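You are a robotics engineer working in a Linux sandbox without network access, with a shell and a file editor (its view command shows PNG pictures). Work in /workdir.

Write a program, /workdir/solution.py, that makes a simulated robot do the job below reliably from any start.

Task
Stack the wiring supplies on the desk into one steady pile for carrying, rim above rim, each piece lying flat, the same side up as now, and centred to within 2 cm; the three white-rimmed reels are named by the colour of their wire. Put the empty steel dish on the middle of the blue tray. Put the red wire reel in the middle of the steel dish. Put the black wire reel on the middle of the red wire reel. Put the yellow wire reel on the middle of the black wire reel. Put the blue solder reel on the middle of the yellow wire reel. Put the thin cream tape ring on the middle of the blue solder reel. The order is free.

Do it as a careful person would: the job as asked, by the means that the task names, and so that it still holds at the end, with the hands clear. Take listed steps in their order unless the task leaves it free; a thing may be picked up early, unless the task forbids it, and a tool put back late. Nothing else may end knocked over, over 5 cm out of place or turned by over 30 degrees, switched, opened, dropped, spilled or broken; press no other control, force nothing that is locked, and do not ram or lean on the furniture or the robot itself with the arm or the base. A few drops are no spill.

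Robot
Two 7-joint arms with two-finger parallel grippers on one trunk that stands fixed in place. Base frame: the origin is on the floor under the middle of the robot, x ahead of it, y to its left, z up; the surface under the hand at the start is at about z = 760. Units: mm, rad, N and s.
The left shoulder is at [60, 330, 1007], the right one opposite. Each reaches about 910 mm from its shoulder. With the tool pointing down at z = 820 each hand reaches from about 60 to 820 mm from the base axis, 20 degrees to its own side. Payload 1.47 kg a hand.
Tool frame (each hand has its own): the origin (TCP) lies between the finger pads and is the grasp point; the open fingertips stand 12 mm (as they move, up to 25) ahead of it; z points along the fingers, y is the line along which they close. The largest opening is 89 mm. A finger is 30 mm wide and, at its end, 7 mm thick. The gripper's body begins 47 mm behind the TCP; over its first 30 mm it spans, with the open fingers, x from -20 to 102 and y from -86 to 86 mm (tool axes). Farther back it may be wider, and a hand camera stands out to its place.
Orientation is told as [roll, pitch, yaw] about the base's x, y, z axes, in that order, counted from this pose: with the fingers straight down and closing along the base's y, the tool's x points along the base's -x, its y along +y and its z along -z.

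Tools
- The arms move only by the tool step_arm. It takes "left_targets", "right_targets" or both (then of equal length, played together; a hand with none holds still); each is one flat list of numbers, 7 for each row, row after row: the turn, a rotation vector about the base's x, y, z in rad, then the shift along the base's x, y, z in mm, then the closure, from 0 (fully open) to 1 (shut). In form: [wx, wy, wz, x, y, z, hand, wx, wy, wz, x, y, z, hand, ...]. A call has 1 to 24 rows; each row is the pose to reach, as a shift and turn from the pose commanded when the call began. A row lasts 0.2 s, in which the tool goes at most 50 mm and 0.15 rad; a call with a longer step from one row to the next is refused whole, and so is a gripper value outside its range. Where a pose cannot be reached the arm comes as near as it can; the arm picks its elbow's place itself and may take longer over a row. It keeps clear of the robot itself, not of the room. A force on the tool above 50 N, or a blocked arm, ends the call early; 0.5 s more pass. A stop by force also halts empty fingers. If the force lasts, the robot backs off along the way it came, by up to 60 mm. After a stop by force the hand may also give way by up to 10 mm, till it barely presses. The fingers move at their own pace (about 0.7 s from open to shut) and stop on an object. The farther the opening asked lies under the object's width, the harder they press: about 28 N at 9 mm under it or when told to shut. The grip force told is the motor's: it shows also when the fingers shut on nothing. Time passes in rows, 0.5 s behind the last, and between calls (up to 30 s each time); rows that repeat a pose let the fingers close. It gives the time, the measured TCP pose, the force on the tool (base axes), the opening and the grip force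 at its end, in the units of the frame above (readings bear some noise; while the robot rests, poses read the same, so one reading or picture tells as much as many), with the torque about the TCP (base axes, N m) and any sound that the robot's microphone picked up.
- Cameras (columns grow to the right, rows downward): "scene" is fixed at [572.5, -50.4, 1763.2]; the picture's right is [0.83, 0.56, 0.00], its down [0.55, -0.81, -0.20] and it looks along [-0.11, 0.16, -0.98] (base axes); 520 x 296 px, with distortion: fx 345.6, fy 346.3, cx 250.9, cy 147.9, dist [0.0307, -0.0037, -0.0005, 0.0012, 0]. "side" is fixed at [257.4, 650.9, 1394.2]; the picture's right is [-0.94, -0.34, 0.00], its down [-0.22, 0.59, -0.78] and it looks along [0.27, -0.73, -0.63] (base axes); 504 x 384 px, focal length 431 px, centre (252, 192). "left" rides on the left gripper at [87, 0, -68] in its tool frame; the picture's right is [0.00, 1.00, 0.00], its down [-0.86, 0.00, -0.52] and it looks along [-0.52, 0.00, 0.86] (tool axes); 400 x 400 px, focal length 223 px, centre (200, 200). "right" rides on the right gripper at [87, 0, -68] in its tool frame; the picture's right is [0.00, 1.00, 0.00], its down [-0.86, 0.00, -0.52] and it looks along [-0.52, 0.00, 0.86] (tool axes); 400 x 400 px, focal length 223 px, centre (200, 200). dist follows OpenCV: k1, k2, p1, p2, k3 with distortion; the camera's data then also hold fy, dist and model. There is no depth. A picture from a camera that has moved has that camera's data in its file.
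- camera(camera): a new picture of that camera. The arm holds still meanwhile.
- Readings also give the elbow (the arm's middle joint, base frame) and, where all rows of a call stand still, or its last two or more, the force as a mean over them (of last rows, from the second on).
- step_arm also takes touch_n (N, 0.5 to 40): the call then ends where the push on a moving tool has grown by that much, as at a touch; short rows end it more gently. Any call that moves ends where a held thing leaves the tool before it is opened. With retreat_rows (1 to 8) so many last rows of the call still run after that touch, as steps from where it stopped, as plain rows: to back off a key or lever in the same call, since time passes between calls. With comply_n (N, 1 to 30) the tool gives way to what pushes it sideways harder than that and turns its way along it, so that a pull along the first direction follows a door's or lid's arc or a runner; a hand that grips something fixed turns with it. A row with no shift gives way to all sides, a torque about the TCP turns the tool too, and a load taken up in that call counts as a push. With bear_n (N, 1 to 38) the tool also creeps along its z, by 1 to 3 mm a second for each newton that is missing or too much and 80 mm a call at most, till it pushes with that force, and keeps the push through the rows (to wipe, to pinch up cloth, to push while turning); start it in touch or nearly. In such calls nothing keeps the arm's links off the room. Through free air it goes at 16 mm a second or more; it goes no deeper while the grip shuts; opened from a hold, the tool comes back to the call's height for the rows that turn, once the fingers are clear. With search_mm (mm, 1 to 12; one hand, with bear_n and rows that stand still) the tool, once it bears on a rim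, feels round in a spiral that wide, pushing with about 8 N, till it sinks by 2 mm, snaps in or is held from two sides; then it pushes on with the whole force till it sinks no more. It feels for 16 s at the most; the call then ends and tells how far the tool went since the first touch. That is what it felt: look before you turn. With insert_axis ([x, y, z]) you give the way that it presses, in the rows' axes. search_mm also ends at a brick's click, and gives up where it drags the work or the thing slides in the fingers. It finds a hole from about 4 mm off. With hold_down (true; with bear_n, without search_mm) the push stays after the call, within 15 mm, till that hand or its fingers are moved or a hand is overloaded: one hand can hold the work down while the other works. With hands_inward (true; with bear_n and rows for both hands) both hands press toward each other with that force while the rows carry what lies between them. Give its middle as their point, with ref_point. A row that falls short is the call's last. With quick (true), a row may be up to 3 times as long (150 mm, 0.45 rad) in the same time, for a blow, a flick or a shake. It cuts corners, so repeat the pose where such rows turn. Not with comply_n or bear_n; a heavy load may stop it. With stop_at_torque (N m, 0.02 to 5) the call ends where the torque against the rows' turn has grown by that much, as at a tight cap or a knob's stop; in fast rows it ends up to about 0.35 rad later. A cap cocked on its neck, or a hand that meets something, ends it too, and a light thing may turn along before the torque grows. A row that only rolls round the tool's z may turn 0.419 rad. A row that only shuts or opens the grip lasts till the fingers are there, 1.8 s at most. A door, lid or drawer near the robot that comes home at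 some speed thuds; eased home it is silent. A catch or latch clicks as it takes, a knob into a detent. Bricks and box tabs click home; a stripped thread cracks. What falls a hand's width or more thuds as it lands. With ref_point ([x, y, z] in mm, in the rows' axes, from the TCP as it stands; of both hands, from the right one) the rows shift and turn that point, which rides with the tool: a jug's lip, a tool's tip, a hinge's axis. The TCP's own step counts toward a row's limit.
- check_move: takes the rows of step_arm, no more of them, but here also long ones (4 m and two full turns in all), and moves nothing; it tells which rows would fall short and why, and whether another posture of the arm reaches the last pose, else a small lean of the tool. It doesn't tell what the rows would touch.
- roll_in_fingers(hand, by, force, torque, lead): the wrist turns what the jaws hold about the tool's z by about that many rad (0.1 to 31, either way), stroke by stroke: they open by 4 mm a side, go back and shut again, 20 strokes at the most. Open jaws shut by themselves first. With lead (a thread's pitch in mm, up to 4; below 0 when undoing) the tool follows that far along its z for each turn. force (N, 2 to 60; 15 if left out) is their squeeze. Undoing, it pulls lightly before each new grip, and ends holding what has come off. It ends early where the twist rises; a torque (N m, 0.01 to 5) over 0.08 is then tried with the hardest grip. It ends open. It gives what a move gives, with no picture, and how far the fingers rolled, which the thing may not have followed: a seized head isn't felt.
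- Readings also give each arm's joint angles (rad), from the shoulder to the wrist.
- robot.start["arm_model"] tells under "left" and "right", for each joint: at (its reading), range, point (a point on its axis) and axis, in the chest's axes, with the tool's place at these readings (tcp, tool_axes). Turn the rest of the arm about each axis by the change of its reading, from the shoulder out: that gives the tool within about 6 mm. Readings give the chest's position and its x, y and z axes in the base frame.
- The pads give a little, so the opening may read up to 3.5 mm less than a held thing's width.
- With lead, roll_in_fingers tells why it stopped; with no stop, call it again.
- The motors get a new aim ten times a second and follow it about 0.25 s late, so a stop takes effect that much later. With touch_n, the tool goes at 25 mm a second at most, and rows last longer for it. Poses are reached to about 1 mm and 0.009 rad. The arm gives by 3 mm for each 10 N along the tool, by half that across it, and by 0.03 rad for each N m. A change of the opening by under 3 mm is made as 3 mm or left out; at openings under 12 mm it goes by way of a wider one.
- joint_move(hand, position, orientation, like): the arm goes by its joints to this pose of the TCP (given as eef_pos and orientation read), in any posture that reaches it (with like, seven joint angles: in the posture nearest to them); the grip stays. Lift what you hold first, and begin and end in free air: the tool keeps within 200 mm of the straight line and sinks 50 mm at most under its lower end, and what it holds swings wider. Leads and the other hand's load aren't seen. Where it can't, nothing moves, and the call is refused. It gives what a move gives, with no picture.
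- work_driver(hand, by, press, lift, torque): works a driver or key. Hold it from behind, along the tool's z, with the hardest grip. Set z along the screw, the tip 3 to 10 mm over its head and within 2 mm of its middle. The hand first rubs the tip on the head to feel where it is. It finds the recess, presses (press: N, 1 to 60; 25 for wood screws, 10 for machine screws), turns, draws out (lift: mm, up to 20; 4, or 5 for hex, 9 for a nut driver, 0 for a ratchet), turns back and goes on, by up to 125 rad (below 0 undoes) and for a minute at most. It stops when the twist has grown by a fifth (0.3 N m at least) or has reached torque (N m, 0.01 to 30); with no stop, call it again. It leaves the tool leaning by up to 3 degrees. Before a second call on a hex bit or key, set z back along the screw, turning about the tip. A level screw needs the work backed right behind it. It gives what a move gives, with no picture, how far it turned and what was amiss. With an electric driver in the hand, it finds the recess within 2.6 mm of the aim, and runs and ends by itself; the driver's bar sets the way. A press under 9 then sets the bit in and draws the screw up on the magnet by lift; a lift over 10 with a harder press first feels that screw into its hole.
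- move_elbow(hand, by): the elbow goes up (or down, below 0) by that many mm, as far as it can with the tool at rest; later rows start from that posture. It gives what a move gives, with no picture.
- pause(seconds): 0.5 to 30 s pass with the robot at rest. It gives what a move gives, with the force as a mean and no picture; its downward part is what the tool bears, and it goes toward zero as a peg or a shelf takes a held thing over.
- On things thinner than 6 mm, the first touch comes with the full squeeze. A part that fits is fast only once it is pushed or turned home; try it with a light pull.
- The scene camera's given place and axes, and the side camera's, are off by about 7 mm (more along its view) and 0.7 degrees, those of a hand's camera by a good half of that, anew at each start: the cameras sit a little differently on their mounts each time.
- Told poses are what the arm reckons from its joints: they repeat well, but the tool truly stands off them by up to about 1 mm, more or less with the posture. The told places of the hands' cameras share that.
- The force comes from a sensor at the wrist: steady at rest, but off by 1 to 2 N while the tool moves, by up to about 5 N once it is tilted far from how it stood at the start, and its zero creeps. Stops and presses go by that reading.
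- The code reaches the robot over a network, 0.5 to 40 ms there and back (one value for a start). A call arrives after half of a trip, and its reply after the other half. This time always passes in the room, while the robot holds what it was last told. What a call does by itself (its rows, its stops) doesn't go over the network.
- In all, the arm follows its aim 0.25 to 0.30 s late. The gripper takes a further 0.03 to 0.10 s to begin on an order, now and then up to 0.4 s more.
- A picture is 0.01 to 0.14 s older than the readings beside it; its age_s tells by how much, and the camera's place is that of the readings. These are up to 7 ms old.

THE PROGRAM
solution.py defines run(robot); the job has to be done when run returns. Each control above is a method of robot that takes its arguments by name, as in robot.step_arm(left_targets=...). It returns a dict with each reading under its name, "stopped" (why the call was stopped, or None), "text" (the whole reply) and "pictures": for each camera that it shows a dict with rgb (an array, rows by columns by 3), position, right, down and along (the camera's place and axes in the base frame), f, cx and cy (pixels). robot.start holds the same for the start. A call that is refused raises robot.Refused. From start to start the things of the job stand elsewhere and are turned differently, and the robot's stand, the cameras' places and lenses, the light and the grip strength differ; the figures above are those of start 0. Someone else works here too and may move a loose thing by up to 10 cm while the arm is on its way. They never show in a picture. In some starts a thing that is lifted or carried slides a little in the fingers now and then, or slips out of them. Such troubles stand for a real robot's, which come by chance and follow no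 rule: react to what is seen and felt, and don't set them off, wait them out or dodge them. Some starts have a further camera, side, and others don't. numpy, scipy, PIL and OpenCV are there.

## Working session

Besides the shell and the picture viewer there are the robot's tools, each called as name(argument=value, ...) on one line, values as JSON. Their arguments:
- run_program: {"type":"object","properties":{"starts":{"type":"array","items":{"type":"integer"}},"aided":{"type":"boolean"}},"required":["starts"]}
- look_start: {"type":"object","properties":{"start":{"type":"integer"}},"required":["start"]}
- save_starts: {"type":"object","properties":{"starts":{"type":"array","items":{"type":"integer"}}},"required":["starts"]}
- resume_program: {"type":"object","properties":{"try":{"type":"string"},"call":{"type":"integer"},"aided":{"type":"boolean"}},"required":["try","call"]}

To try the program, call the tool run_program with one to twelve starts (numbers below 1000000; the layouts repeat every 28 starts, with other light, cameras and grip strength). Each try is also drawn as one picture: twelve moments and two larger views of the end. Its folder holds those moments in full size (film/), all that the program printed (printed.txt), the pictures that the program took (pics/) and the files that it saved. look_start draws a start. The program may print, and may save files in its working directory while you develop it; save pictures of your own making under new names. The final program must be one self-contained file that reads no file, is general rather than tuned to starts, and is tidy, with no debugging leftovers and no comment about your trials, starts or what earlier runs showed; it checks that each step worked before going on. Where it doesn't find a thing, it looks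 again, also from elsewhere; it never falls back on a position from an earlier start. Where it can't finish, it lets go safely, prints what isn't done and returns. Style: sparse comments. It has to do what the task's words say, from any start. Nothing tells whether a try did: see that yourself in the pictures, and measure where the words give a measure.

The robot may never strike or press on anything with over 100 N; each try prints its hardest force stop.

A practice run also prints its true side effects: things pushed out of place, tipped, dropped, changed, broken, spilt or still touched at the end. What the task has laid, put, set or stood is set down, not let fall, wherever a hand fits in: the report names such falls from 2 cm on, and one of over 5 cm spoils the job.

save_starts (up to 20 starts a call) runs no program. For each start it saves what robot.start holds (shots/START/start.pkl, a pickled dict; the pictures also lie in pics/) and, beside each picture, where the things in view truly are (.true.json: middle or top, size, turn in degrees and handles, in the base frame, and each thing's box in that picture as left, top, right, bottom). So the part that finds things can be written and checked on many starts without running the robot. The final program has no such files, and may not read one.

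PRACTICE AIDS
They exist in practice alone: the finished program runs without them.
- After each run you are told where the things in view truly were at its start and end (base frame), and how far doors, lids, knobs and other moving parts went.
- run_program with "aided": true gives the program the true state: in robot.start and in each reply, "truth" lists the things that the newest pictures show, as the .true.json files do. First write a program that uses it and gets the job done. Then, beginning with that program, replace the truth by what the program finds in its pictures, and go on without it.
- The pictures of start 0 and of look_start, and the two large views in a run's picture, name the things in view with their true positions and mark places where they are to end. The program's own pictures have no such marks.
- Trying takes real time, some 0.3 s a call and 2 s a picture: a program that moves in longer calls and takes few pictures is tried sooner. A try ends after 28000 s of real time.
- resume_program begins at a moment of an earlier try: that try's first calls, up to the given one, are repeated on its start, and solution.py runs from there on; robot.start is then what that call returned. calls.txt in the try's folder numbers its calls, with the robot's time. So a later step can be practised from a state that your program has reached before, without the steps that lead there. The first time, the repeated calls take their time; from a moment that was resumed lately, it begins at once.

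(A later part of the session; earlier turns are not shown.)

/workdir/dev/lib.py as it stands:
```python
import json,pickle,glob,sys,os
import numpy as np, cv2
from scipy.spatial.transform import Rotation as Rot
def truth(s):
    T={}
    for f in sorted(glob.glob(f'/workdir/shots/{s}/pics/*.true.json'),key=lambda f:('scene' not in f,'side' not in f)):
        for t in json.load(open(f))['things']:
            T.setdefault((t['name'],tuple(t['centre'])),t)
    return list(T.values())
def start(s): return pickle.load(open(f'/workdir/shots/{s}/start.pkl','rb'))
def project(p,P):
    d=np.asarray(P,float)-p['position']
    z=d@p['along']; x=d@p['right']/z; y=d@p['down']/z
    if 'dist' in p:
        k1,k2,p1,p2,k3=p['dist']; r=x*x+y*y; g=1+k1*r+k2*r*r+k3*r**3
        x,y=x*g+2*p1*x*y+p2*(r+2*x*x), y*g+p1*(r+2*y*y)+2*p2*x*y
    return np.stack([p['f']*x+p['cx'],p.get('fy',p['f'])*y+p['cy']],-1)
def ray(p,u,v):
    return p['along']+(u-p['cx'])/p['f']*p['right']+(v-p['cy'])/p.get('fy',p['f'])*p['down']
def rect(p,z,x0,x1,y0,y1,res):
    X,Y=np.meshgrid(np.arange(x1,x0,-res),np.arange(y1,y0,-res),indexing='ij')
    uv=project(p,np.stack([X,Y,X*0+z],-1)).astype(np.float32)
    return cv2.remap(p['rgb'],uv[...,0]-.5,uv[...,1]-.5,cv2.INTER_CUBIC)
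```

```bash
cd /workdir/dev; cat > p1.py <<'E'
"""Stack the wiring supplies on the blue tray. Units: mm, N; hand angles in degrees."""
from collections import namedtuple
from itertools import permutations

import cv2
import numpy as np
from scipy import ndimage, optimize
from scipy.spatial.transform import Rotation

DESK = 760.0
UP = np.array([0.0, 0.0, 1.0])
TOOL_DOWN = np.diag([-1.0, 1.0, -1.0])
WIDEST = 88.9

# seat: height of the surface that bears the next piece; bite: fingertips' depth below the top
Piece = namedtuple("Piece", "name kind radius height seat bite")
TRAY = Piece("blue tray", "tray", 79.0, 20.0, 4.0, 0.0)
DISH = Piece("steel dish", "dish", 40.5, 32.0, 4.0, 14.0)
RED = Piece("red wire reel", "reel", 32.0, 32.0, 32.0, 9.0)
BLACK = Piece("black wire reel", "reel", 32.0, 32.0, 32.0, 24.0)
YELLOW = Piece("yellow wire reel", "reel", 32.0, 32.0, 32.0, 24.0)
SOLDER = Piece("blue solder reel", "solder", 27.0, 26.0, 26.0, 20.0)
TAPE = Piece("tape ring", "tape", 16.5, 5.0, 5.0, 4.0)
ORDER = (TRAY, DISH, RED, BLACK, YELLOW, SOLDER, TAPE)
REELS = (RED, BLACK, YELLOW)
TRAY_HALF = np.array([65.0, 45.0])


# ---------------------------------------------------------------- geometry

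def turn(vector):
    return Rotation.from_rotvec(vector).as_matrix()


def attitude(angles):
    """Tool axes for (yaw, lean, roll); a positive lean lowers the hand camera."""
    return Rotation.from_euler("ZYX", np.multiply(angles, [1, -1, 1]), degrees=True).as_matrix() @ TOOL_DOWN


def at(point, z):
    return np.array([point[0], point[1], z], float)


def gap(a, b):
    return float(np.hypot(a[0] - b[0], a[1] - b[1]))


def circle(radius, count=48):
    angles = np.arange(count) * 2 * np.pi / count
    return radius * np.stack([np.cos(angles), np.sin(angles), 0 * angles], 1)


def outline(piece, count=72):
    """Points of a piece's top edge about its middle, and their outward normals."""
    if piece.kind != "tray":
        return circle(piece.radius, count), circle(1.0, count)
    points, normals = [], []
    for axis, sign in ((0, 1), (1, 1), (0, -1), (1, -1)):
        span = TRAY_HALF[1 - axis] - 9
        for along in np.linspace(-span, span, count // 4):
            normals.append(sign * np.eye(3)[axis])
            points.append(normals[-1] * TRAY_HALF[axis] + along * np.eye(3)[1 - axis])
    return np.array(points), np.array(normals)


def tip_reach(opening):
    """How far the fingertips stand ahead of the TCP; they swing on 55 mm links."""
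    return np.sqrt(55.0 ** 2 - (opening / 2 - 8.9) ** 2) - 30.0


def hand_boxes(opening):
    """The gripper as boxes [x0, x1, y0, y1, z0, z1] in tool axes; the first six are in the camera's view."""
    half, tip = opening / 2, tip_reach(opening)
    side = [[-15.5, 15.5, half, half + 8, tip - 12, tip],
            [-16, 16, half, half + 13, tip - 50, tip - 10],
            [-16, 16, 0.8 * half + 2, 50 + 0.8 * half, tip - 95, tip - 45]]
    mirrored = [[x0, x1, -y1, -y0, z0, z1] for x0, x1, y0, y1, z0, z1 in side]
    body = [[-24, 24, -52, 52, -75, -46], [-31, 31, -52, 52, -110, -75], [-37, 37, -49, 49, -150, -110],
            [-58, -30, -18, 18, -116, -80], [76, 108, -18, 18, -97, -63], [30, 80, -8, 8, -125, -88]]
    return np.array(side + mirrored + body, float)


def box_points(box, pitch):
    grid = np.meshgrid(*[np.linspace(lo, hi, int((hi - lo) / pitch) + 2) for lo, hi in box.reshape(3, 2)])
    points = np.stack(grid, -1).reshape(-1, 3)
    return points[((points == box[0::2]) | (points == box[1::2])).any(1)]


class Sighting:
    """A piece's pose: the middle of its top edge and its axes."""

    def __init__(self, piece, top, axes=np.eye(3), quality=0.0):
        self.piece, self.top, self.axes, self.quality = piece, np.array(top, float), axes, quality

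    def world(self, points):
        return self.top + points @ self.axes.T

    def hull(self, margin=0.0):
        points, normals = outline(self.piece, 24)
        points = points + margin * normals
        return self.world(np.vstack([points + margin * UP, points - self.piece.height * UP]))

    @property
    def foot(self):
        return self.top - self.piece.height * self.axes[:, 2]

    @property
    def tilt(self):
        return float(np.degrees(np.arccos(min(1.0, self.axes[2, 2]))))


E
cat > p2.py <<'E'
# ---------------------------------------------------------------- vision

class View:
    """One picture of a hand camera, with the parts that the hand hides masked out."""

    def __init__(self, picture, tcp, tool, opening, mount=None):
        self.rgb = picture["rgb"].astype(np.float32)
        self.told = np.array(picture["position"], float), np.array([picture[k] for k in ("right", "down", "along")], float)
        self.focal = np.array([picture["f"], picture.get("fy", picture["f"])])
        self.centre = np.array([picture["cx"], picture["cy"]]) - 0.5
        self.matrix = np.array([[self.focal[0], 0, self.centre[0]], [0, self.focal[1], self.centre[1]], [0, 0, 1]])
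        if picture.get("dist") is not None:
            self.rgb = cv2.undistort(self.rgb, self.matrix, np.array(picture["dist"], float))
        self.tcp, self.tool, self.opening = tcp, tool, opening
        red, green, _ = cv2.split(cv2.GaussianBlur(self.rgb, (0, 0), 0.6))
        cyan = (green - red) / (green + red + 30)
        self.cues = {"pale": np.sqrt(red + 4) / 16, "blue": cyan}
        self.calibrate(mount)

    def mounted(self, mount):
        position, axes = self.told
        return position + mount[:3] @ axes, turn(mount[3:]) @ axes

    def calibrate(self, mount):
        self.position, self.axes = self.mounted(np.zeros(6) if mount is None else mount)
        self.open = np.ones(self.rgb.shape[:2], np.float32)
        for box in hand_boxes(self.opening)[:7]:
            self.hide(self.tcp + box_points(box, 200) @ self.tool.T, 14 if mount is None else 2)

    def hide(self, points, border=2):
        if ((points - self.position) @ self.axes[2]).min() > 5:
            hull = cv2.convexHull(np.round(self.project(points)).astype(np.int32))
            cv2.fillConvexPoly(self.open, hull, 0)
            cv2.polylines(self.open, [hull], True, 0, 2 * border)

    def project(self, points, pose=None):
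        position, axes = pose or (self.position, self.axes)
        local = (points - position) @ axes.T
        return local[..., :2] / np.maximum(local[..., 2:], 1e-3) * self.focal + self.centre

    def sample(self, image, points):
        pixels = self.project(points).astype(np.float32).reshape(-1, points.shape[-2], 2).clip(-9, 9999)
        values = cv2.remap(image, pixels, None, cv2.INTER_LINEAR)
        return values.reshape(points.shape[:-1] + image.shape[2:])

    def visible(self, points):
        return self.sample(self.open, points) > 0.99

    def pixel_size(self, point):
        return float(np.linalg.norm(point - self.position) / self.focal[0])

    def cue(self, piece):
        return self.cues["blue" if piece.kind in ("tray", "solder") else "pale"]


def edge_points(view, seen, span):
    """Search across a piece's outline for its edge: offsets, which points show, and which have an edge."""
    points, normals = outline(seen.piece)
    size = view.pixel_size(seen.top)
    offsets = np.arange(-span, span + 1e-6, 0.25 * size)
    width = max(size, 0.8)
    if seen.piece.kind == "tape":
        points, width = points - 1.6 * normals, max(1.5 * size, 2.6)

    def across(image, shift):
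        return view.sample(image, seen.world(points[:, None] + (offsets + shift)[None, :, None] * normals[:, None]))

    cue = view.cue(seen.piece)
    if seen.piece.kind == "tape":
        response = across(cue, 0) - np.maximum(across(cue, -width), across(cue, width))
    else:
        response = across(cue, -width) - across(cue, width)
    shown = view.visible(seen.world(points + 1.5 * width * normals)) & view.visible(seen.world(points - width * normals))
    best = (response * (1 - 0.4 * (offsets / span) ** 2)).argmax(1)
    strong = response[np.arange(len(best)), best] > 0.035
    return points + offsets[best, None] * normals, normals, offsets[best], shown, shown & strong


def refine(view, seen, free=False, span=4.0):
    """Fit the outline to the picture, in its plane or (free) also in height and tilt."""
    piece = seen.piece
    size = view.pixel_size(seen.top)
    for reach in (max(span, 3 * size), max(span / 2, 2 * size), max(1.5, 1.5 * size)):
        found, normals, offsets, shown, good = edge_points(view, seen, reach)
        if good.sum() < 10:
            return Sighting(piece, seen.top, seen.axes)
        rays = (seen.world(found[good]) - view.position) @ seen.axes
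        normals, offsets, found = normals[good], offsets[good], found[good]
        columns = [normals[:, 0], normals[:, 1]]
        if piece.kind == "tray":
            columns.append(np.cross(found, normals)[:, 2] / 50)
        elif free:
            lift = -(rays * normals).sum(1) / rays[:, 2]
            columns += [lift, lift * found[:, 1] / 30, -lift * found[:, 0] / 30]
        design, weights = np.stack(columns, 1), np.ones(len(offsets))
        for _ in range(6):
            normal = design.T * weights
            step = np.linalg.solve(normal @ design + 0.02 * np.eye(len(columns)), normal @ offsets)
            errors = offsets - design @ step
            weights = 1 / (1 + (errors / (0.6 * size + 0.2)) ** 2)
        if piece.kind == "tray":
            shift, spin = at(step, 0), step[2] / 50 * UP
        else:
            shift, spin = (step[:3], at(step[3:] / 30, 0)) if free else (at(step, 0), np.zeros(3))
        seen = Sighting(piece, seen.world(shift), seen.axes @ turn(spin))
    seen.shown = shown.mean()
    seen.quality = float((np.abs(errors) < 0.8 * size + 0.5).sum() / max(shown.sum(), 24))
    return seen


def looks_right(view, seen):
    """Check the colours of the top face against the kind of piece."""
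    def cues(radius):
        points = seen.world(circle(radius, 24))
        shown = view.visible(points)
        if shown.sum() < 4:
            return np.full(4, np.nan), np.full(4, np.nan)
        return view.sample(view.cues["pale"], points)[shown], view.sample(view.cues["blue"], points)[shown]

    kind, radius = seen.piece.kind, seen.piece.radius
    if kind == "tray":
        return np.percentile(cues(30)[1], 25) > 0.1
    if kind == "solder":
        return np.percentile(np.r_[cues(14)[1], cues(22)[1]], 20) > 0.1
    if kind == "reel":
        pale, blue = np.hstack([cues(14), cues(26)])
        low, middle = np.percentile(pale, [15, 50])
        return low > max(0.5, 0.8 * middle) and np.median(blue) < 0.1 and np.percentile(cues(4)[0], 25) < 0.85 * low
    if kind == "dish":
        return np.median(cues(15)[1]) < 0.1
    pale, blue = cues(radius - 1.6)
    return np.median(blue) < 0.1 and np.median(cues(radius - 7)[0]) < np.median(pale) - 0.05


def detect(view, piece, z, around=None, within=420.0):
    """All level pieces of this kind whose top edge is at height z, the best first."""
    if around is None:
        around = view.position + view.axes[2] * 150
    pitch = 1.5 if piece.kind == "tape" else 2.0
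    steps = np.arange(-within - piece.radius - 8, within + piece.radius + 8, pitch)
    grid = np.stack(np.broadcast_arrays(around[0] + steps[None, :], around[1] + steps[:, None], z), -1)
    flat = cv2.GaussianBlur(view.sample(view.cue(piece), grid), (0, 0), 0.8)
    shown = cv2.erode(view.visible(grid).astype(np.uint8), np.ones((3, 3), np.uint8))
    slope = np.stack([cv2.Sobel(flat, cv2.CV_32F, 1, 0), cv2.Sobel(flat, cv2.CV_32F, 0, 1)]) / 8
    slope *= shown / np.maximum(np.hypot(*slope), 0.012)

    points, normals = outline(piece, 96)
    if piece.kind == "tape":
        points, normals = np.vstack([points + 0.8 * normals, points - 4 * normals]), np.vstack([normals, -normals])
    half = int(piece.radius / pitch) + 3
    spins = [turn(a * UP) for a in np.radians(np.arange(0, 180, 4.0 if piece.kind == "tray" else 180))]
    scores = []
    for spin in spins:
        cells = np.round(points @ spin.T / pitch).astype(int) + half
        score = 0
        for axis in (0, 1):
            kernel = np.zeros((2 * half + 1, 2 * half + 1), np.float32)
            np.add.at(kernel, (cells[:, 1], cells[:, 0]), -(normals @ spin.T)[:, axis] / len(points))
            score = score + cv2.filter2D(slope[axis], -1, kernel, borderType=cv2.BORDER_CONSTANT)
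        scores.append(score)
    score, spin = np.max(scores, 0), np.argmax(scores, 0)

    found = []
    for _ in range(6):
        row, column = np.unravel_index(score.argmax(), score.shape)
        if score[row, column] < 0.3:
            break
        cv2.circle(score, (int(column), int(row)), int(0.5 * piece.radius / pitch), 0, -1)
        seen = refine(view, Sighting(piece, grid[row, column], spins[spin[row, column]]))
        if seen.quality > 0.65 and seen.shown > 0.55 and gap(seen.top, around) < within and looks_right(view, seen):
            if all(gap(seen.top, other.top) > piece.radius for other in found):
                found.append(seen)
    return sorted(found, key=lambda seen: -seen.quality)


def wire_colour(view, seen):
    """How red and how yellow the wire between a reel's flanges is; None if it doesn't show."""
    toward = view.position - seen.top
    slope = np.hypot(*toward[:2]) / toward[2]
    if slope < 0.45:
        return None
    angles = np.arctan2(toward[1], toward[0]) + np.linspace(-0.6, 0.6, 9)
    depths = np.linspace(5 + 7 / slope, 26, 4)
    points = seen.top + np.array([[26 * np.cos(a), 26 * np.sin(a), -d] for a in angles for d in depths])
    shown = view.visible(points)
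    if shown.mean() < 0.5:
        return None
    face = seen.world(circle(20, 24))
    white = np.median(view.sample(view.rgb, face)[view.visible(face)], 0)
    red, green, blue = np.median(view.sample(view.rgb, points[shown]), 0) / white
    return np.array([red - green, green - blue]) / (red + green + 0.25)


def colour_misfit(piece, colour):
    return float(np.linalg.norm(colour - {RED: (0.42, 0.04), BLACK: (0.0, 0.02), YELLOW: (0.08, 0.3)}[piece]))


def cluster(sightings, within=16.0):
    """Group (view, sighting) pairs by place, the best supported group first."""
    groups = []
    for pair in sorted(sightings, key=lambda pair: pair[0].pixel_size(pair[1].top)):
        for group in groups:
            if gap(group[0][1].top, pair[1].top) < within:
                group.append(pair)
                break
        else:
            groups.append([pair])
    return sorted(groups, key=lambda group: -sum(seen.quality ** 3 for _, seen in group))


def solve_mounts(views):
    """Correct each hand camera's mount so that all views agree on where the reels are."""
    hands = list(views)
    hand_of = {view: i for i, hand in enumerate(hands) for view in views[hand]}
    groups = []
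    for piece in (RED, SOLDER, DISH):
        pairs = [(view, seen) for view in hand_of for seen in detect(view, piece, DESK + piece.height) if seen.shown > 0.8]
        groups += [group for group in cluster(pairs) if len(group) > 1]
    marks = [(view, i, seen.top[2], view.project(seen.top)) for i, group in enumerate(groups) for view, seen in group]
    spread = np.tile([3.0] * 3 + [0.006] * 3, len(hands))

    def errors(x):
        mounts, places = (x[:len(spread)] * spread).reshape(-1, 6), x[len(spread):].reshape(-1, 2)
        pixels = [view.project(at(places[i], z), view.mounted(mounts[hand_of[view]])) - pixel for view, i, z, pixel in marks]
        pixels = np.ravel(pixels) / 0.5
        return np.r_[pixels / (1 + (pixels / 3) ** 2) ** 0.25, x[:len(spread)]]

    guess = np.r_[0 * spread, np.ravel([group[0][1].top[:2] for group in groups])]
    mounts = (optimize.least_squares(errors, guess).x[:len(spread)] * spread).reshape(-1, 6)
    return dict(zip(hands, mounts))


E
cat > tv.py <<'E'
import sys,time
from lib import *
exec(open('p1.py').read()+open('p2.py').read())
def mk(x,c,mount=None):
    return View(x['pictures'][c],np.array(x[c+'_eef_pos']),Rotation.from_euler('xyz',x[c+'_orientation']).as_matrix()@TOOL_DOWN,x[c+'_width'],mount)
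def tr(s):
    T=truth(s%28); g=lambda n:[t for t in T if t['name']==n]
    return dict(zip(ORDER,g('parts tray')+g('steel dish')+g('wire reel')+g('solder reel')+g('tape roll')))
def load(run,s):
    L=pickle.load(open(f'../runs/{run}_start{s}/log.pkl','rb'))
    V={'left':[],'right':[]}; S=[]
    for t,c,x in L:
        if t in('survey','scan'): v=mk(x,c); V[c].append(v); v.tag=t
    M=solve_mounts(V)
    for h in V:
        for v in V[h]: v.calibrate(M[h])
    return V,M,L
if __name__=='__main__':
  cols={p:[] for p in REELS}
  for s in (0,1,11,18,25,5,6,13,21,10,16,20):
    t0=time.time(); V,M,L=load('006',s); T=tr(s)
    print('==',s,*[np.r_[m[:3],m[3:]*1000].round(1) for m in M.values()],'%.1fs'%(time.time()-t0))
    out=[]
    for P in (TRAY,DISH,RED,SOLDER,TAPE):
        E=[];F=[];Q=[]
        for i,v in enumerate(V['right']+V['left']):
            for d in detect(v,P,DESK+P.height):
                c=[q for q in ORDER if q.kind==P.kind]; q=min(c,key=lambda q:gap(T[q]['centre'],d.top)); e=gap(T[q]['centre'],d.top)
                if e<10:
                    E.append(e); Q.append(d.quality)
                    if P==RED and wire_colour(v,d) is not None: cols[q].append(wire_colour(v,d))
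                else: F.append((i,*d.top[:2].round().tolist(),round(d.quality,2)))
        out.append('%s n%d e%.1f/%.1f q%.2f %s'%(P.kind,len(E),np.median(E) if E else -1,max(E+[-1]),np.median(Q) if Q else 0,F or ''))
    print(' | '.join(out),'%.1fs'%(time.time()-t0))
  for p,c in cols.items(): c=np.array(c); print(p.name,len(c),c.mean(0).round(2),c.min(0).round(2),c.max(0).round(2))
E
python3 tv.py
```

```text
== 0 [-1.1  5.5 -4.4  2.8  1.7 -4.2] [ 1.6 -4.2  1.4  1.6  9.1 -1.4] 3.2s
tray n6 e4.6/7.5 q1.00 [(1, 459.0, -358.0, 0.86), (3, 500.0, -22.0, 0.8), (4, 480.0, -17.0, 0.89)] | dish n2 e3.5/5.4 q0.95 [(12, 600.0, 43.0, 0.74)] | reel n26 e1.2/2.7 q0.99  | solder n6 e0.9/3.1 q0.94  | tape n9 e1.5/5.6 q1.00  29.3s
== 1 [ 3.   2.  -5.1 -0.9  4.2  2. ] [ 1.7 -1.2  3.6  7.2  3.5  0.5] 2.9s
tray n1 e5.0/5.0 q0.79 [(1, 462.0, -357.0, 0.83), (3, 370.0, -215.0, 0.72)] | dish n3 e1.3/2.4 q0.86  | reel n22 e1.1/2.5 q1.00  | solder n6 e0.5/1.1 q0.97  | tape n7 e2.2/3.1 q0.96  27.3s
== 11 [ 0.6  0.4 -3.8 -5.7  0.8 -1.4] [ 4.1 -1.1  6.1 -7.  -1.7  1.4] 2.6s
tray n4 e7.3/8.1 q0.99 [(3, 358.0, -74.0, 0.72), (7, 371.0, -94.0, 0.65)] | dish n3 e2.4/2.6 q0.94 [(2, 615.0, 60.0, 0.67)] | reel n21 e1.2/2.5 q1.00  | solder n5 e0.8/2.1 q0.94  | tape n7 e2.0/2.5 q1.00  26.5s
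== 18 [-1.3  1.2  4.   1.3 -6.8 -3.7] [ 3.  -2.2  3.9  9.9  5.8  3.8] 2.9s
tray n8 e5.2/9.4 q0.99 [(1, 461.0, -356.0, 0.86)] | dish n3 e3.6/4.0 q0.78 [(8, 603.0, -128.0, 0.75), (10, 596.0, -34.0, 0.77)] | reel n21 e1.4/2.5 q1.00  | solder n6 e1.0/1.3 q0.95  | tape n8 e1.2/1.9 q1.00  25.6s
== 25 [-3.1  0.5 -6.8 -2.3  6.2 -3.2] [-3.8  4.7 -3.8  5.8 -5.  -8.8] 2.6s
tray n8 e5.6/8.8 q0.99  | dish n2 e0.7/1.3 q0.98  | reel n20 e1.1/3.1 q1.00  | solder n6 e1.5/2.1 q0.98  | tape n7 e1.1/3.7 q1.00  24.7s
== 5 [-0.5 -3.  -2.8 -0.1  1.  -2.8] [ 3.2 -5.9  1.1  1.2  8.4 -1.2] 2.5s
tray n7 e5.3/9.5 q1.00 [(3, 425.0, -70.0, 0.72)] | dish n1 e1.4/1.4 q1.00  | reel n20 e1.5/3.1 q1.00  | solder n5 e2.0/2.4 q0.86  | tape n9 e1.5/2.0 q1.00 [(5, 536.0, 234.0, 0.77)] 24.8s
== 6 [-4.3  2.2  2.9 -4.1  1.8 -1.3] [ 0.9 -0.2  1.9  7.9  2.7  7.9] 2.6s
tray n2 e4.0/5.2 q1.00 [(1, 508.0, -358.0, 0.65), (2, 404.0, -183.0, 0.7), (3, 385.0, -215.0, 0.69)] | dish n3 e2.8/3.1 q0.83 [(10, 790.0, 370.0, 0.77)] | reel n21 e1.2/3.3 q1.00  | solder n5 e1.1/4.6 q0.90  | tape n9 e1.3/2.5 q1.00  27.5s
== 13 [ 2.  -3.5 -1.2  0.7 -4.  14.1] [-1.2 -0.3 -5.3  4.8 -4.6  0.2] 3.0s
tray n7 e5.4/7.7 q1.00 [(7, 452.0, -67.0, 0.73)] | dish n4 e1.7/3.1 q0.96 [(4, 681.0, 334.0, 0.72)] | reel n18 e1.0/2.3 q1.00  | solder n6 e1.2/1.8 q0.97  | tape n8 e1.7/2.8 q1.00  28.6s
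== 21 [-3.5 -2.2  1.3  4.6 -1.1 -3.4] [-1.1 -2.9  3.1 -1.   7.2  1.8] 2.7s
tray n1 e3.1/3.1 q1.00 [(3, 293.0, -227.0, 0.67)] | dish n1 e3.5/3.5 q0.99  | reel n16 e1.9/4.2 q1.00  | solder n3 e1.2/6.7 q0.72 [(2, 252.0, -229.0, 0.68)] | tape n11 e3.0/3.9 q1.00  27.2s
== 10 [-0.5  0.5 -5.6 -1.7 -6.2  5. ] [-1.1  5.4 -1.2  0.8 -8.1  3.1] 2.7s
tray n5 e5.1/9.7 q0.99 [(6, 420.0, 47.0, 0.93)] | dish n3 e2.1/2.7 q0.83 [(8, 595.0, -134.0, 0.7)] | reel n21 e1.5/4.3 q1.00  | solder n3 e2.7/3.2 q0.86  | tape n9 e1.7/2.5 q1.00  26.7s
== 16 [-0.6  3.  -4.8  1.2  0.4 -1.9] [-0.8 -0.8 -4.3 -4.8 -5.3 -3.1] 2.8s
tray n8 e5.9/9.5 q0.96  | dish n1 e0.7/0.7 q1.00  | reel n16 e1.3/3.1 q1.00  | solder n2 e1.1/1.5 q0.94  | tape n10 e1.5/3.9 q1.00  27.8s
== 20 [-3.9 -2.4 -5.7 -4.2  3.1 -0.2] [-0.6  0.4 -5.7 -9.6 -0.5  0.6] 2.9s
tray n7 e5.1/9.8 q0.96 [(4, 480.0, 34.0, 0.81)] | dish n3 e1.1/2.0 q0.91  | reel n27 e1.3/3.0 q1.00  | solder n7 e1.3/2.2 q1.00  | tape n9 e1.5/2.9 q1.00  26.5s
red wire reel 71 [0.32 0.1 ] [ 0.02 -0.03] [0.41 0.16]
black wire reel 55 [0.03 0.08] [-0.02 -0.07] [0.08 0.21]
yellow wire reel 66 [0.07 0.28] [0.01 0.09] [0.11 0.34]
```

```bash
cd /workdir; ls; ls dev runs; cat dev/p1.py; cat dev/p2.py
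```

```text
dev
pics
runs
shots
solution.py
start0
dev:
base.py
base2.py
kin.py
lib.py
m_left.png
m_scene.png
m_side.png
mont.py
o.png
o2.png
p1.py
p2.py
r1.py
s2.py
srch.py
srch2.py
st1.py
summ.py
tv.py
v1.py
v2.py
v3.py

runs:
003_start1
004_start1
005_start7
006_start0
006_start1
006_start10
006_start11
006_start13
006_start16
006_start18
006_start20
006_start21
006_start25
006_start5
006_start6
"""Stack the wiring supplies on the blue tray. Units: mm, N; hand angles in degrees."""
from collections import namedtuple
from itertools import permutations

import cv2
import numpy as np
from scipy import ndimage, optimize
from scipy.spatial.transform import Rotation

DESK = 760.0
UP = np.array([0.0, 0.0, 1.0])
TOOL_DOWN = np.diag([-1.0, 1.0, -1.0])
WIDEST = 88.9

# seat: height of the surface that bears the next piece; bite: fingertips' depth below the top
Piece = namedtuple("Piece", "name kind radius height seat bite")
TRAY = Piece("blue tray", "tray", 79.0, 20.0, 4.0, 0.0)
DISH = Piece("steel dish", "dish", 40.5, 32.0, 4.0, 14.0)
RED = Piece("red wire reel", "reel", 32.0, 32.0, 32.0, 9.0)
BLACK = Piece("black wire reel", "reel", 32.0, 32.0, 32.0, 24.0)
YELLOW = Piece("yellow wire reel", "reel", 32.0, 32.0, 32.0, 24.0)
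SOLDER = Piece("blue solder reel", "solder", 27.0, 26.0, 26.0, 20.0)
TAPE = Piece("tape ring", "tape", 16.5, 5.0, 5.0, 4.0)
ORDER = (TRAY, DISH, RED, BLACK, YELLOW, SOLDER, TAPE)
REELS = (RED, BLACK, YELLOW)
TRAY_HALF = np.array([65.0, 45.0])


# ---------------------------------------------------------------- geometry

def turn(vector):
    return Rotation.from_rotvec(vector).as_matrix()


def attitude(angles):
    """Tool axes for (yaw, lean, roll); a positive lean lowers the hand camera."""
    return Rotation.from_euler("ZYX", np.multiply(angles, [1, -1, 1]), degrees=True).as_matrix() @ TOOL_DOWN


def at(point, z):
    return np.array([point[0], point[1], z], float)


def gap(a, b):
    return float(np.hypot(a[0] - b[0], a[1] - b[1]))


def circle(radius, count=48):
    angles = np.arange(count) * 2 * np.pi / count
    return radius * np.stack([np.cos(angles), np.sin(angles), 0 * angles], 1)


def outline(piece, count=72):
    """Points of a piece's top edge about its middle, and their outward normals."""
    if piece.kind != "tray":
        return circle(piece.radius, count), circle(1.0, count)
    points, normals = [], []
    for axis, sign in ((0, 1), (1, 1), (0, -1), (1, -1)):
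        span = TRAY_HALF[1 - axis] - 9
        for along in np.linspace(-span, span, count // 4):
            normals.append(sign * np.eye(3)[axis])
            points.append(normals[-1] * TRAY_HALF[axis] + along * np.eye(3)[1 - axis])
    return np.array(points), np.array(normals)


def tip_reach(opening):
    """How far the fingertips stand ahead of the TCP; they swing on 55 mm links."""
    return np.sqrt(55.0 ** 2 - (opening / 2 - 8.9) ** 2) - 30.0


def hand_boxes(opening):
    """The gripper as boxes [x0, x1, y0, y1, z0, z1] in tool axes; the first six are in the camera's view."""
    half, tip = opening / 2, tip_reach(opening)
    side = [[-15.5, 15.5, half, half + 8, tip - 12, tip],
            [-16, 16, half, half + 13, tip - 50, tip - 10],
            [-16, 16, 0.8 * half + 2, 50 + 0.8 * half, tip - 95, tip - 45]]
    mirrored = [[x0, x1, -y1, -y0, z0, z1] for x0, x1, y0, y1, z0, z1 in side]
    body = [[-24, 24, -52, 52, -75, -46], [-31, 31, -52, 52, -110, -75], [-37, 37, -49, 49, -150, -110],
            [-58, -30, -18, 18, -116, -80], [76, 108, -18, 18, -97, -63], [30, 80, -8, 8, -125, -88]]
    return np.array(side + mirrored + body, float)


def box_points(box, pitch):
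    grid = np.meshgrid(*[np.linspace(lo, hi, int((hi - lo) / pitch) + 2) for lo, hi in box.reshape(3, 2)])
    points = np.stack(grid, -1).reshape(-1, 3)
    return points[((points == box[0::2]) | (points == box[1::2])).any(1)]


class Sighting:
    """A piece's pose: the middle of its top edge and its axes."""

    def __init__(self, piece, top, axes=np.eye(3), quality=0.0):
        self.piece, self.top, self.axes, self.quality = piece, np.array(top, float), axes, quality

    def world(self, points):
        return self.top + points @ self.axes.T

    def hull(self, margin=0.0):
        points, normals = outline(self.piece, 24)
        points = points + margin * normals
        return self.world(np.vstack([points + margin * UP, points - self.piece.height * UP]))

    @property
    def foot(self):
        return self.top - self.piece.height * self.axes[:, 2]

    @property
    def tilt(self):
        return float(np.degrees(np.arccos(min(1.0, self.axes[2, 2]))))


# ---------------------------------------------------------------- vision

class View:
    """One picture of a hand camera, with the parts that the hand hides masked out."""

    def __init__(self, picture, tcp, tool, opening, mount=None):
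        self.rgb = picture["rgb"].astype(np.float32)
        self.told = np.array(picture["position"], float), np.array([picture[k] for k in ("right", "down", "along")], float)
        self.focal = np.array([picture["f"], picture.get("fy", picture["f"])])
        self.centre = np.array([picture["cx"], picture["cy"]]) - 0.5
        self.matrix = np.array([[self.focal[0], 0, self.centre[0]], [0, self.focal[1], self.centre[1]], [0, 0, 1]])
        if picture.get("dist") is not None:
            self.rgb = cv2.undistort(self.rgb, self.matrix, np.array(picture["dist"], float))
        self.tcp, self.tool, self.opening = tcp, tool, opening
        red, green, _ = cv2.split(cv2.GaussianBlur(self.rgb, (0, 0), 0.6))
        cyan = (green - red) / (green + red + 30)
        self.cues = {"pale": np.sqrt(red + 4) / 16, "blue": cyan}
        self.calibrate(mount)

    def mounted(self, mount):
        position, axes = self.told
        return position + mount[:3] @ axes, turn(mount[3:]) @ axes

    def calibrate(self, mount):
        self.position, self.axes = self.mounted(np.zeros(6) if mount is None else mount)
        self.open = np.ones(self.rgb.shape[:2], np.float32)
        for box in hand_boxes(self.opening)[:7]:
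            self.hide(self.tcp + box_points(box, 200) @ self.tool.T, 14 if mount is None else 2)

    def hide(self, points, border=2):
        if ((points - self.position) @ self.axes[2]).min() > 5:
            hull = cv2.convexHull(np.round(self.project(points)).astype(np.int32))
            cv2.fillConvexPoly(self.open, hull, 0)
            cv2.polylines(self.open, [hull], True, 0, 2 * border)

    def project(self, points, pose=None):
        position, axes = pose or (self.position, self.axes)
        local = (points - position) @ axes.T
        return local[..., :2] / np.maximum(local[..., 2:], 1e-3) * self.focal + self.centre

    def sample(self, image, points):
        pixels = self.project(points).astype(np.float32).reshape(-1, points.shape[-2], 2).clip(-9, 9999)
        values = cv2.remap(image, pixels, None, cv2.INTER_LINEAR)
        return values.reshape(points.shape[:-1] + image.shape[2:])

    def visible(self, points):
        return self.sample(self.open, points) > 0.99

    def pixel_size(self, point):
        return float(np.linalg.norm(point - self.position) / self.focal[0])

    def cue(self, piece):
        return self.cues["blue" if piece.kind in ("tray", "solder") else "pale"]


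def edge_points(view, seen, span):
    """Search across a piece's outline for its edge: offsets, which points show, and which have an edge."""
    points, normals = outline(seen.piece)
    size = view.pixel_size(seen.top)
    offsets = np.arange(-span, span + 1e-6, 0.25 * size)
    width = max(size, 0.8)
    if seen.piece.kind == "tape":
        points, width = points - 1.6 * normals, max(1.5 * size, 2.6)

    def across(image, shift):
        return view.sample(image, seen.world(points[:, None] + (offsets + shift)[None, :, None] * normals[:, None]))

    cue = view.cue(seen.piece)
    if seen.piece.kind == "tape":
        response = across(cue, 0) - np.maximum(across(cue, -width), across(cue, width))
    else:
        response = across(cue, -width) - across(cue, width)
    shown = view.visible(seen.world(points + 1.5 * width * normals)) & view.visible(seen.world(points - width * normals))
    best = (response * (1 - 0.4 * (offsets / span) ** 2)).argmax(1)
    strong = response[np.arange(len(best)), best] > 0.035
    return points + offsets[best, None] * normals, normals, offsets[best], shown, shown & strong


def refine(view, seen, free=False, span=4.0):
    """Fit the outline to the picture, in its plane or (free) also in height and tilt."""
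    piece = seen.piece
    size = view.pixel_size(seen.top)
    for reach in (max(span, 3 * size), max(span / 2, 2 * size), max(1.5, 1.5 * size)):
        found, normals, offsets, shown, good = edge_points(view, seen, reach)
        if good.sum() < 10:
            return Sighting(piece, seen.top, seen.axes)
        rays = (seen.world(found[good]) - view.position) @ seen.axes
        normals, offsets, found = normals[good], offsets[good], found[good]
        columns = [normals[:, 0], normals[:, 1]]
        if piece.kind == "tray":
            columns.append(np.cross(found, normals)[:, 2] / 50)
        elif free:
            lift = -(rays * normals).sum(1) / rays[:, 2]
            columns += [lift, lift * found[:, 1] / 30, -lift * found[:, 0] / 30]
        design, weights = np.stack(columns, 1), np.ones(len(offsets))
        for _ in range(6):
            normal = design.T * weights
            step = np.linalg.solve(normal @ design + 0.02 * np.eye(len(columns)), normal @ offsets)
            errors = offsets - design @ step
            weights = 1 / (1 + (errors / (0.6 * size + 0.2)) ** 2)
        if piece.kind == "tray":
            shift, spin = at(step, 0), step[2] / 50 * UP
        else:
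            shift, spin = (step[:3], at(step[3:] / 30, 0)) if free else (at(step, 0), np.zeros(3))
        seen = Sighting(piece, seen.world(shift), seen.axes @ turn(spin))
    seen.shown = shown.mean()
    seen.quality = float((np.abs(errors) < 0.8 * size + 0.5).sum() / max(shown.sum(), 24))
    return seen


def looks_right(view, seen):
    """Check the colours of the top face against the kind of piece."""
    def cues(radius):
        points = seen.world(circle(radius, 24))
        shown = view.visible(points)
        if shown.sum() < 4:
            return np.full(4, np.nan), np.full(4, np.nan)
        return view.sample(view.cues["pale"], points)[shown], view.sample(view.cues["blue"], points)[shown]

    kind, radius = seen.piece.kind, seen.piece.radius
    if kind == "tray":
        return np.percentile(cues(30)[1], 25) > 0.1
    if kind == "solder":
        return np.percentile(np.r_[cues(14)[1], cues(22)[1]], 20) > 0.1
    if kind == "reel":
        pale, blue = np.hstack([cues(14), cues(26)])
        low, middle = np.percentile(pale, [15, 50])
        return low > max(0.5, 0.8 * middle) and np.median(blue) < 0.1 and np.percentile(cues(4)[0], 25) < 0.85 * low
    if kind == "dish":
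        return np.median(cues(15)[1]) < 0.1
    pale, blue = cues(radius - 1.6)
    return np.median(blue) < 0.1 and np.median(cues(radius - 7)[0]) < np.median(pale) - 0.05


def detect(view, piece, z, around=None, within=420.0):
    """All level pieces of this kind whose top edge is at height z, the best first."""
    if around is None:
        around = view.position + view.axes[2] * 150
    pitch = 1.5 if piece.kind == "tape" else 2.0
    steps = np.arange(-within - piece.radius - 8, within + piece.radius + 8, pitch)
    grid = np.stack(np.broadcast_arrays(around[0] + steps[None, :], around[1] + steps[:, None], z), -1)
    flat = cv2.GaussianBlur(view.sample(view.cue(piece), grid), (0, 0), 0.8)
    shown = cv2.erode(view.visible(grid).astype(np.uint8), np.ones((3, 3), np.uint8))
    slope = np.stack([cv2.Sobel(flat, cv2.CV_32F, 1, 0), cv2.Sobel(flat, cv2.CV_32F, 0, 1)]) / 8
    slope *= shown / np.maximum(np.hypot(*slope), 0.012)

    points, normals = outline(piece, 96)
    if piece.kind == "tape":
        points, normals = np.vstack([points + 0.8 * normals, points - 4 * normals]), np.vstack([normals, -normals])
    half = int(piece.radius / pitch) + 3
    spins = [turn(a * UP) for a in np.radians(np.arange(0, 180, 4.0 if piece.kind == "tray" else 180))]
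    scores = []
    for spin in spins:
        cells = np.round(points @ spin.T / pitch).astype(int) + half
        score = 0
        for axis in (0, 1):
            kernel = np.zeros((2 * half + 1, 2 * half + 1), np.float32)
            np.add.at(kernel, (cells[:, 1], cells[:, 0]), -(normals @ spin.T)[:, axis] / len(points))
            score = score + cv2.filter2D(slope[axis], -1, kernel, borderType=cv2.BORDER_CONSTANT)
        scores.append(score)
    score, spin = np.max(scores, 0), np.argmax(scores, 0)

    found = []
    for _ in range(6):
        row, column = np.unravel_index(score.argmax(), score.shape)
        if score[row, column] < 0.3:
            break
        cv2.circle(score, (int(column), int(row)), int(0.5 * piece.radius / pitch), 0, -1)
        seen = refine(view, Sighting(piece, grid[row, column], spins[spin[row, column]]))
        if seen.quality > 0.65 and seen.shown > 0.55 and gap(seen.top, around) < within and looks_right(view, seen):
            if all(gap(seen.top, other.top) > piece.radius for other in found):
                found.append(seen)
    return sorted(found, key=lambda seen: -seen.quality)


def wire_colour(view, seen):
    """How red and how yellow the wire between a reel's flanges is; None if it doesn't show."""
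    toward = view.position - seen.top
    slope = np.hypot(*toward[:2]) / toward[2]
    if slope < 0.45:
        return None
    angles = np.arctan2(toward[1], toward[0]) + np.linspace(-0.6, 0.6, 9)
    depths = np.linspace(5 + 7 / slope, 26, 4)
    points = seen.top + np.array([[26 * np.cos(a), 26 * np.sin(a), -d] for a in angles for d in depths])
    shown = view.visible(points)
    if shown.mean() < 0.5:
        return None
    face = seen.world(circle(20, 24))
    white = np.median(view.sample(view.rgb, face)[view.visible(face)], 0)
    red, green, blue = np.median(view.sample(view.rgb, points[shown]), 0) / white
    return np.array([red - green, green - blue]) / (red + green + 0.25)


def colour_misfit(piece, colour):
    return float(np.linalg.norm(colour - {RED: (0.42, 0.04), BLACK: (0.0, 0.02), YELLOW: (0.08, 0.3)}[piece]))


def cluster(sightings, within=16.0):
    """Group (view, sighting) pairs by place, the best supported group first."""
    groups = []
    for pair in sorted(sightings, key=lambda pair: pair[0].pixel_size(pair[1].top)):
        for group in groups:
            if gap(group[0][1].top, pair[1].top) < within:
                group.append(pair)
                break
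        else:
            groups.append([pair])
    return sorted(groups, key=lambda group: -sum(seen.quality ** 3 for _, seen in group))


def solve_mounts(views):
    """Correct each hand camera's mount so that all views agree on where the reels are."""
    hands = list(views)
    hand_of = {view: i for i, hand in enumerate(hands) for view in views[hand]}
    groups = []
    for piece in (RED, SOLDER, DISH):
        pairs = [(view, seen) for view in hand_of for seen in detect(view, piece, DESK + piece.height) if seen.shown > 0.8]
        groups += [group for group in cluster(pairs) if len(group) > 1]
    marks = [(view, i, seen.top[2], view.project(seen.top)) for i, group in enumerate(groups) for view, seen in group]
    spread = np.tile([3.0] * 3 + [0.006] * 3, len(hands))

    def errors(x):
        mounts, places = (x[:len(spread)] * spread).reshape(-1, 6), x[len(spread):].reshape(-1, 2)
        pixels = [view.project(at(places[i], z), view.mounted(mounts[hand_of[view]])) - pixel for view, i, z, pixel in marks]
        pixels = np.ravel(pixels) / 0.5
        return np.r_[pixels / (1 + (pixels / 3) ** 2) ** 0.25, x[:len(spread)]]

    guess = np.r_[0 * spread, np.ravel([group[0][1].top[:2] for group in groups])]
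    mounts = (optimize.least_squares(errors, guess).x[:len(spread)] * spread).reshape(-1, 6)
    return dict(zip(hands, mounts))
```

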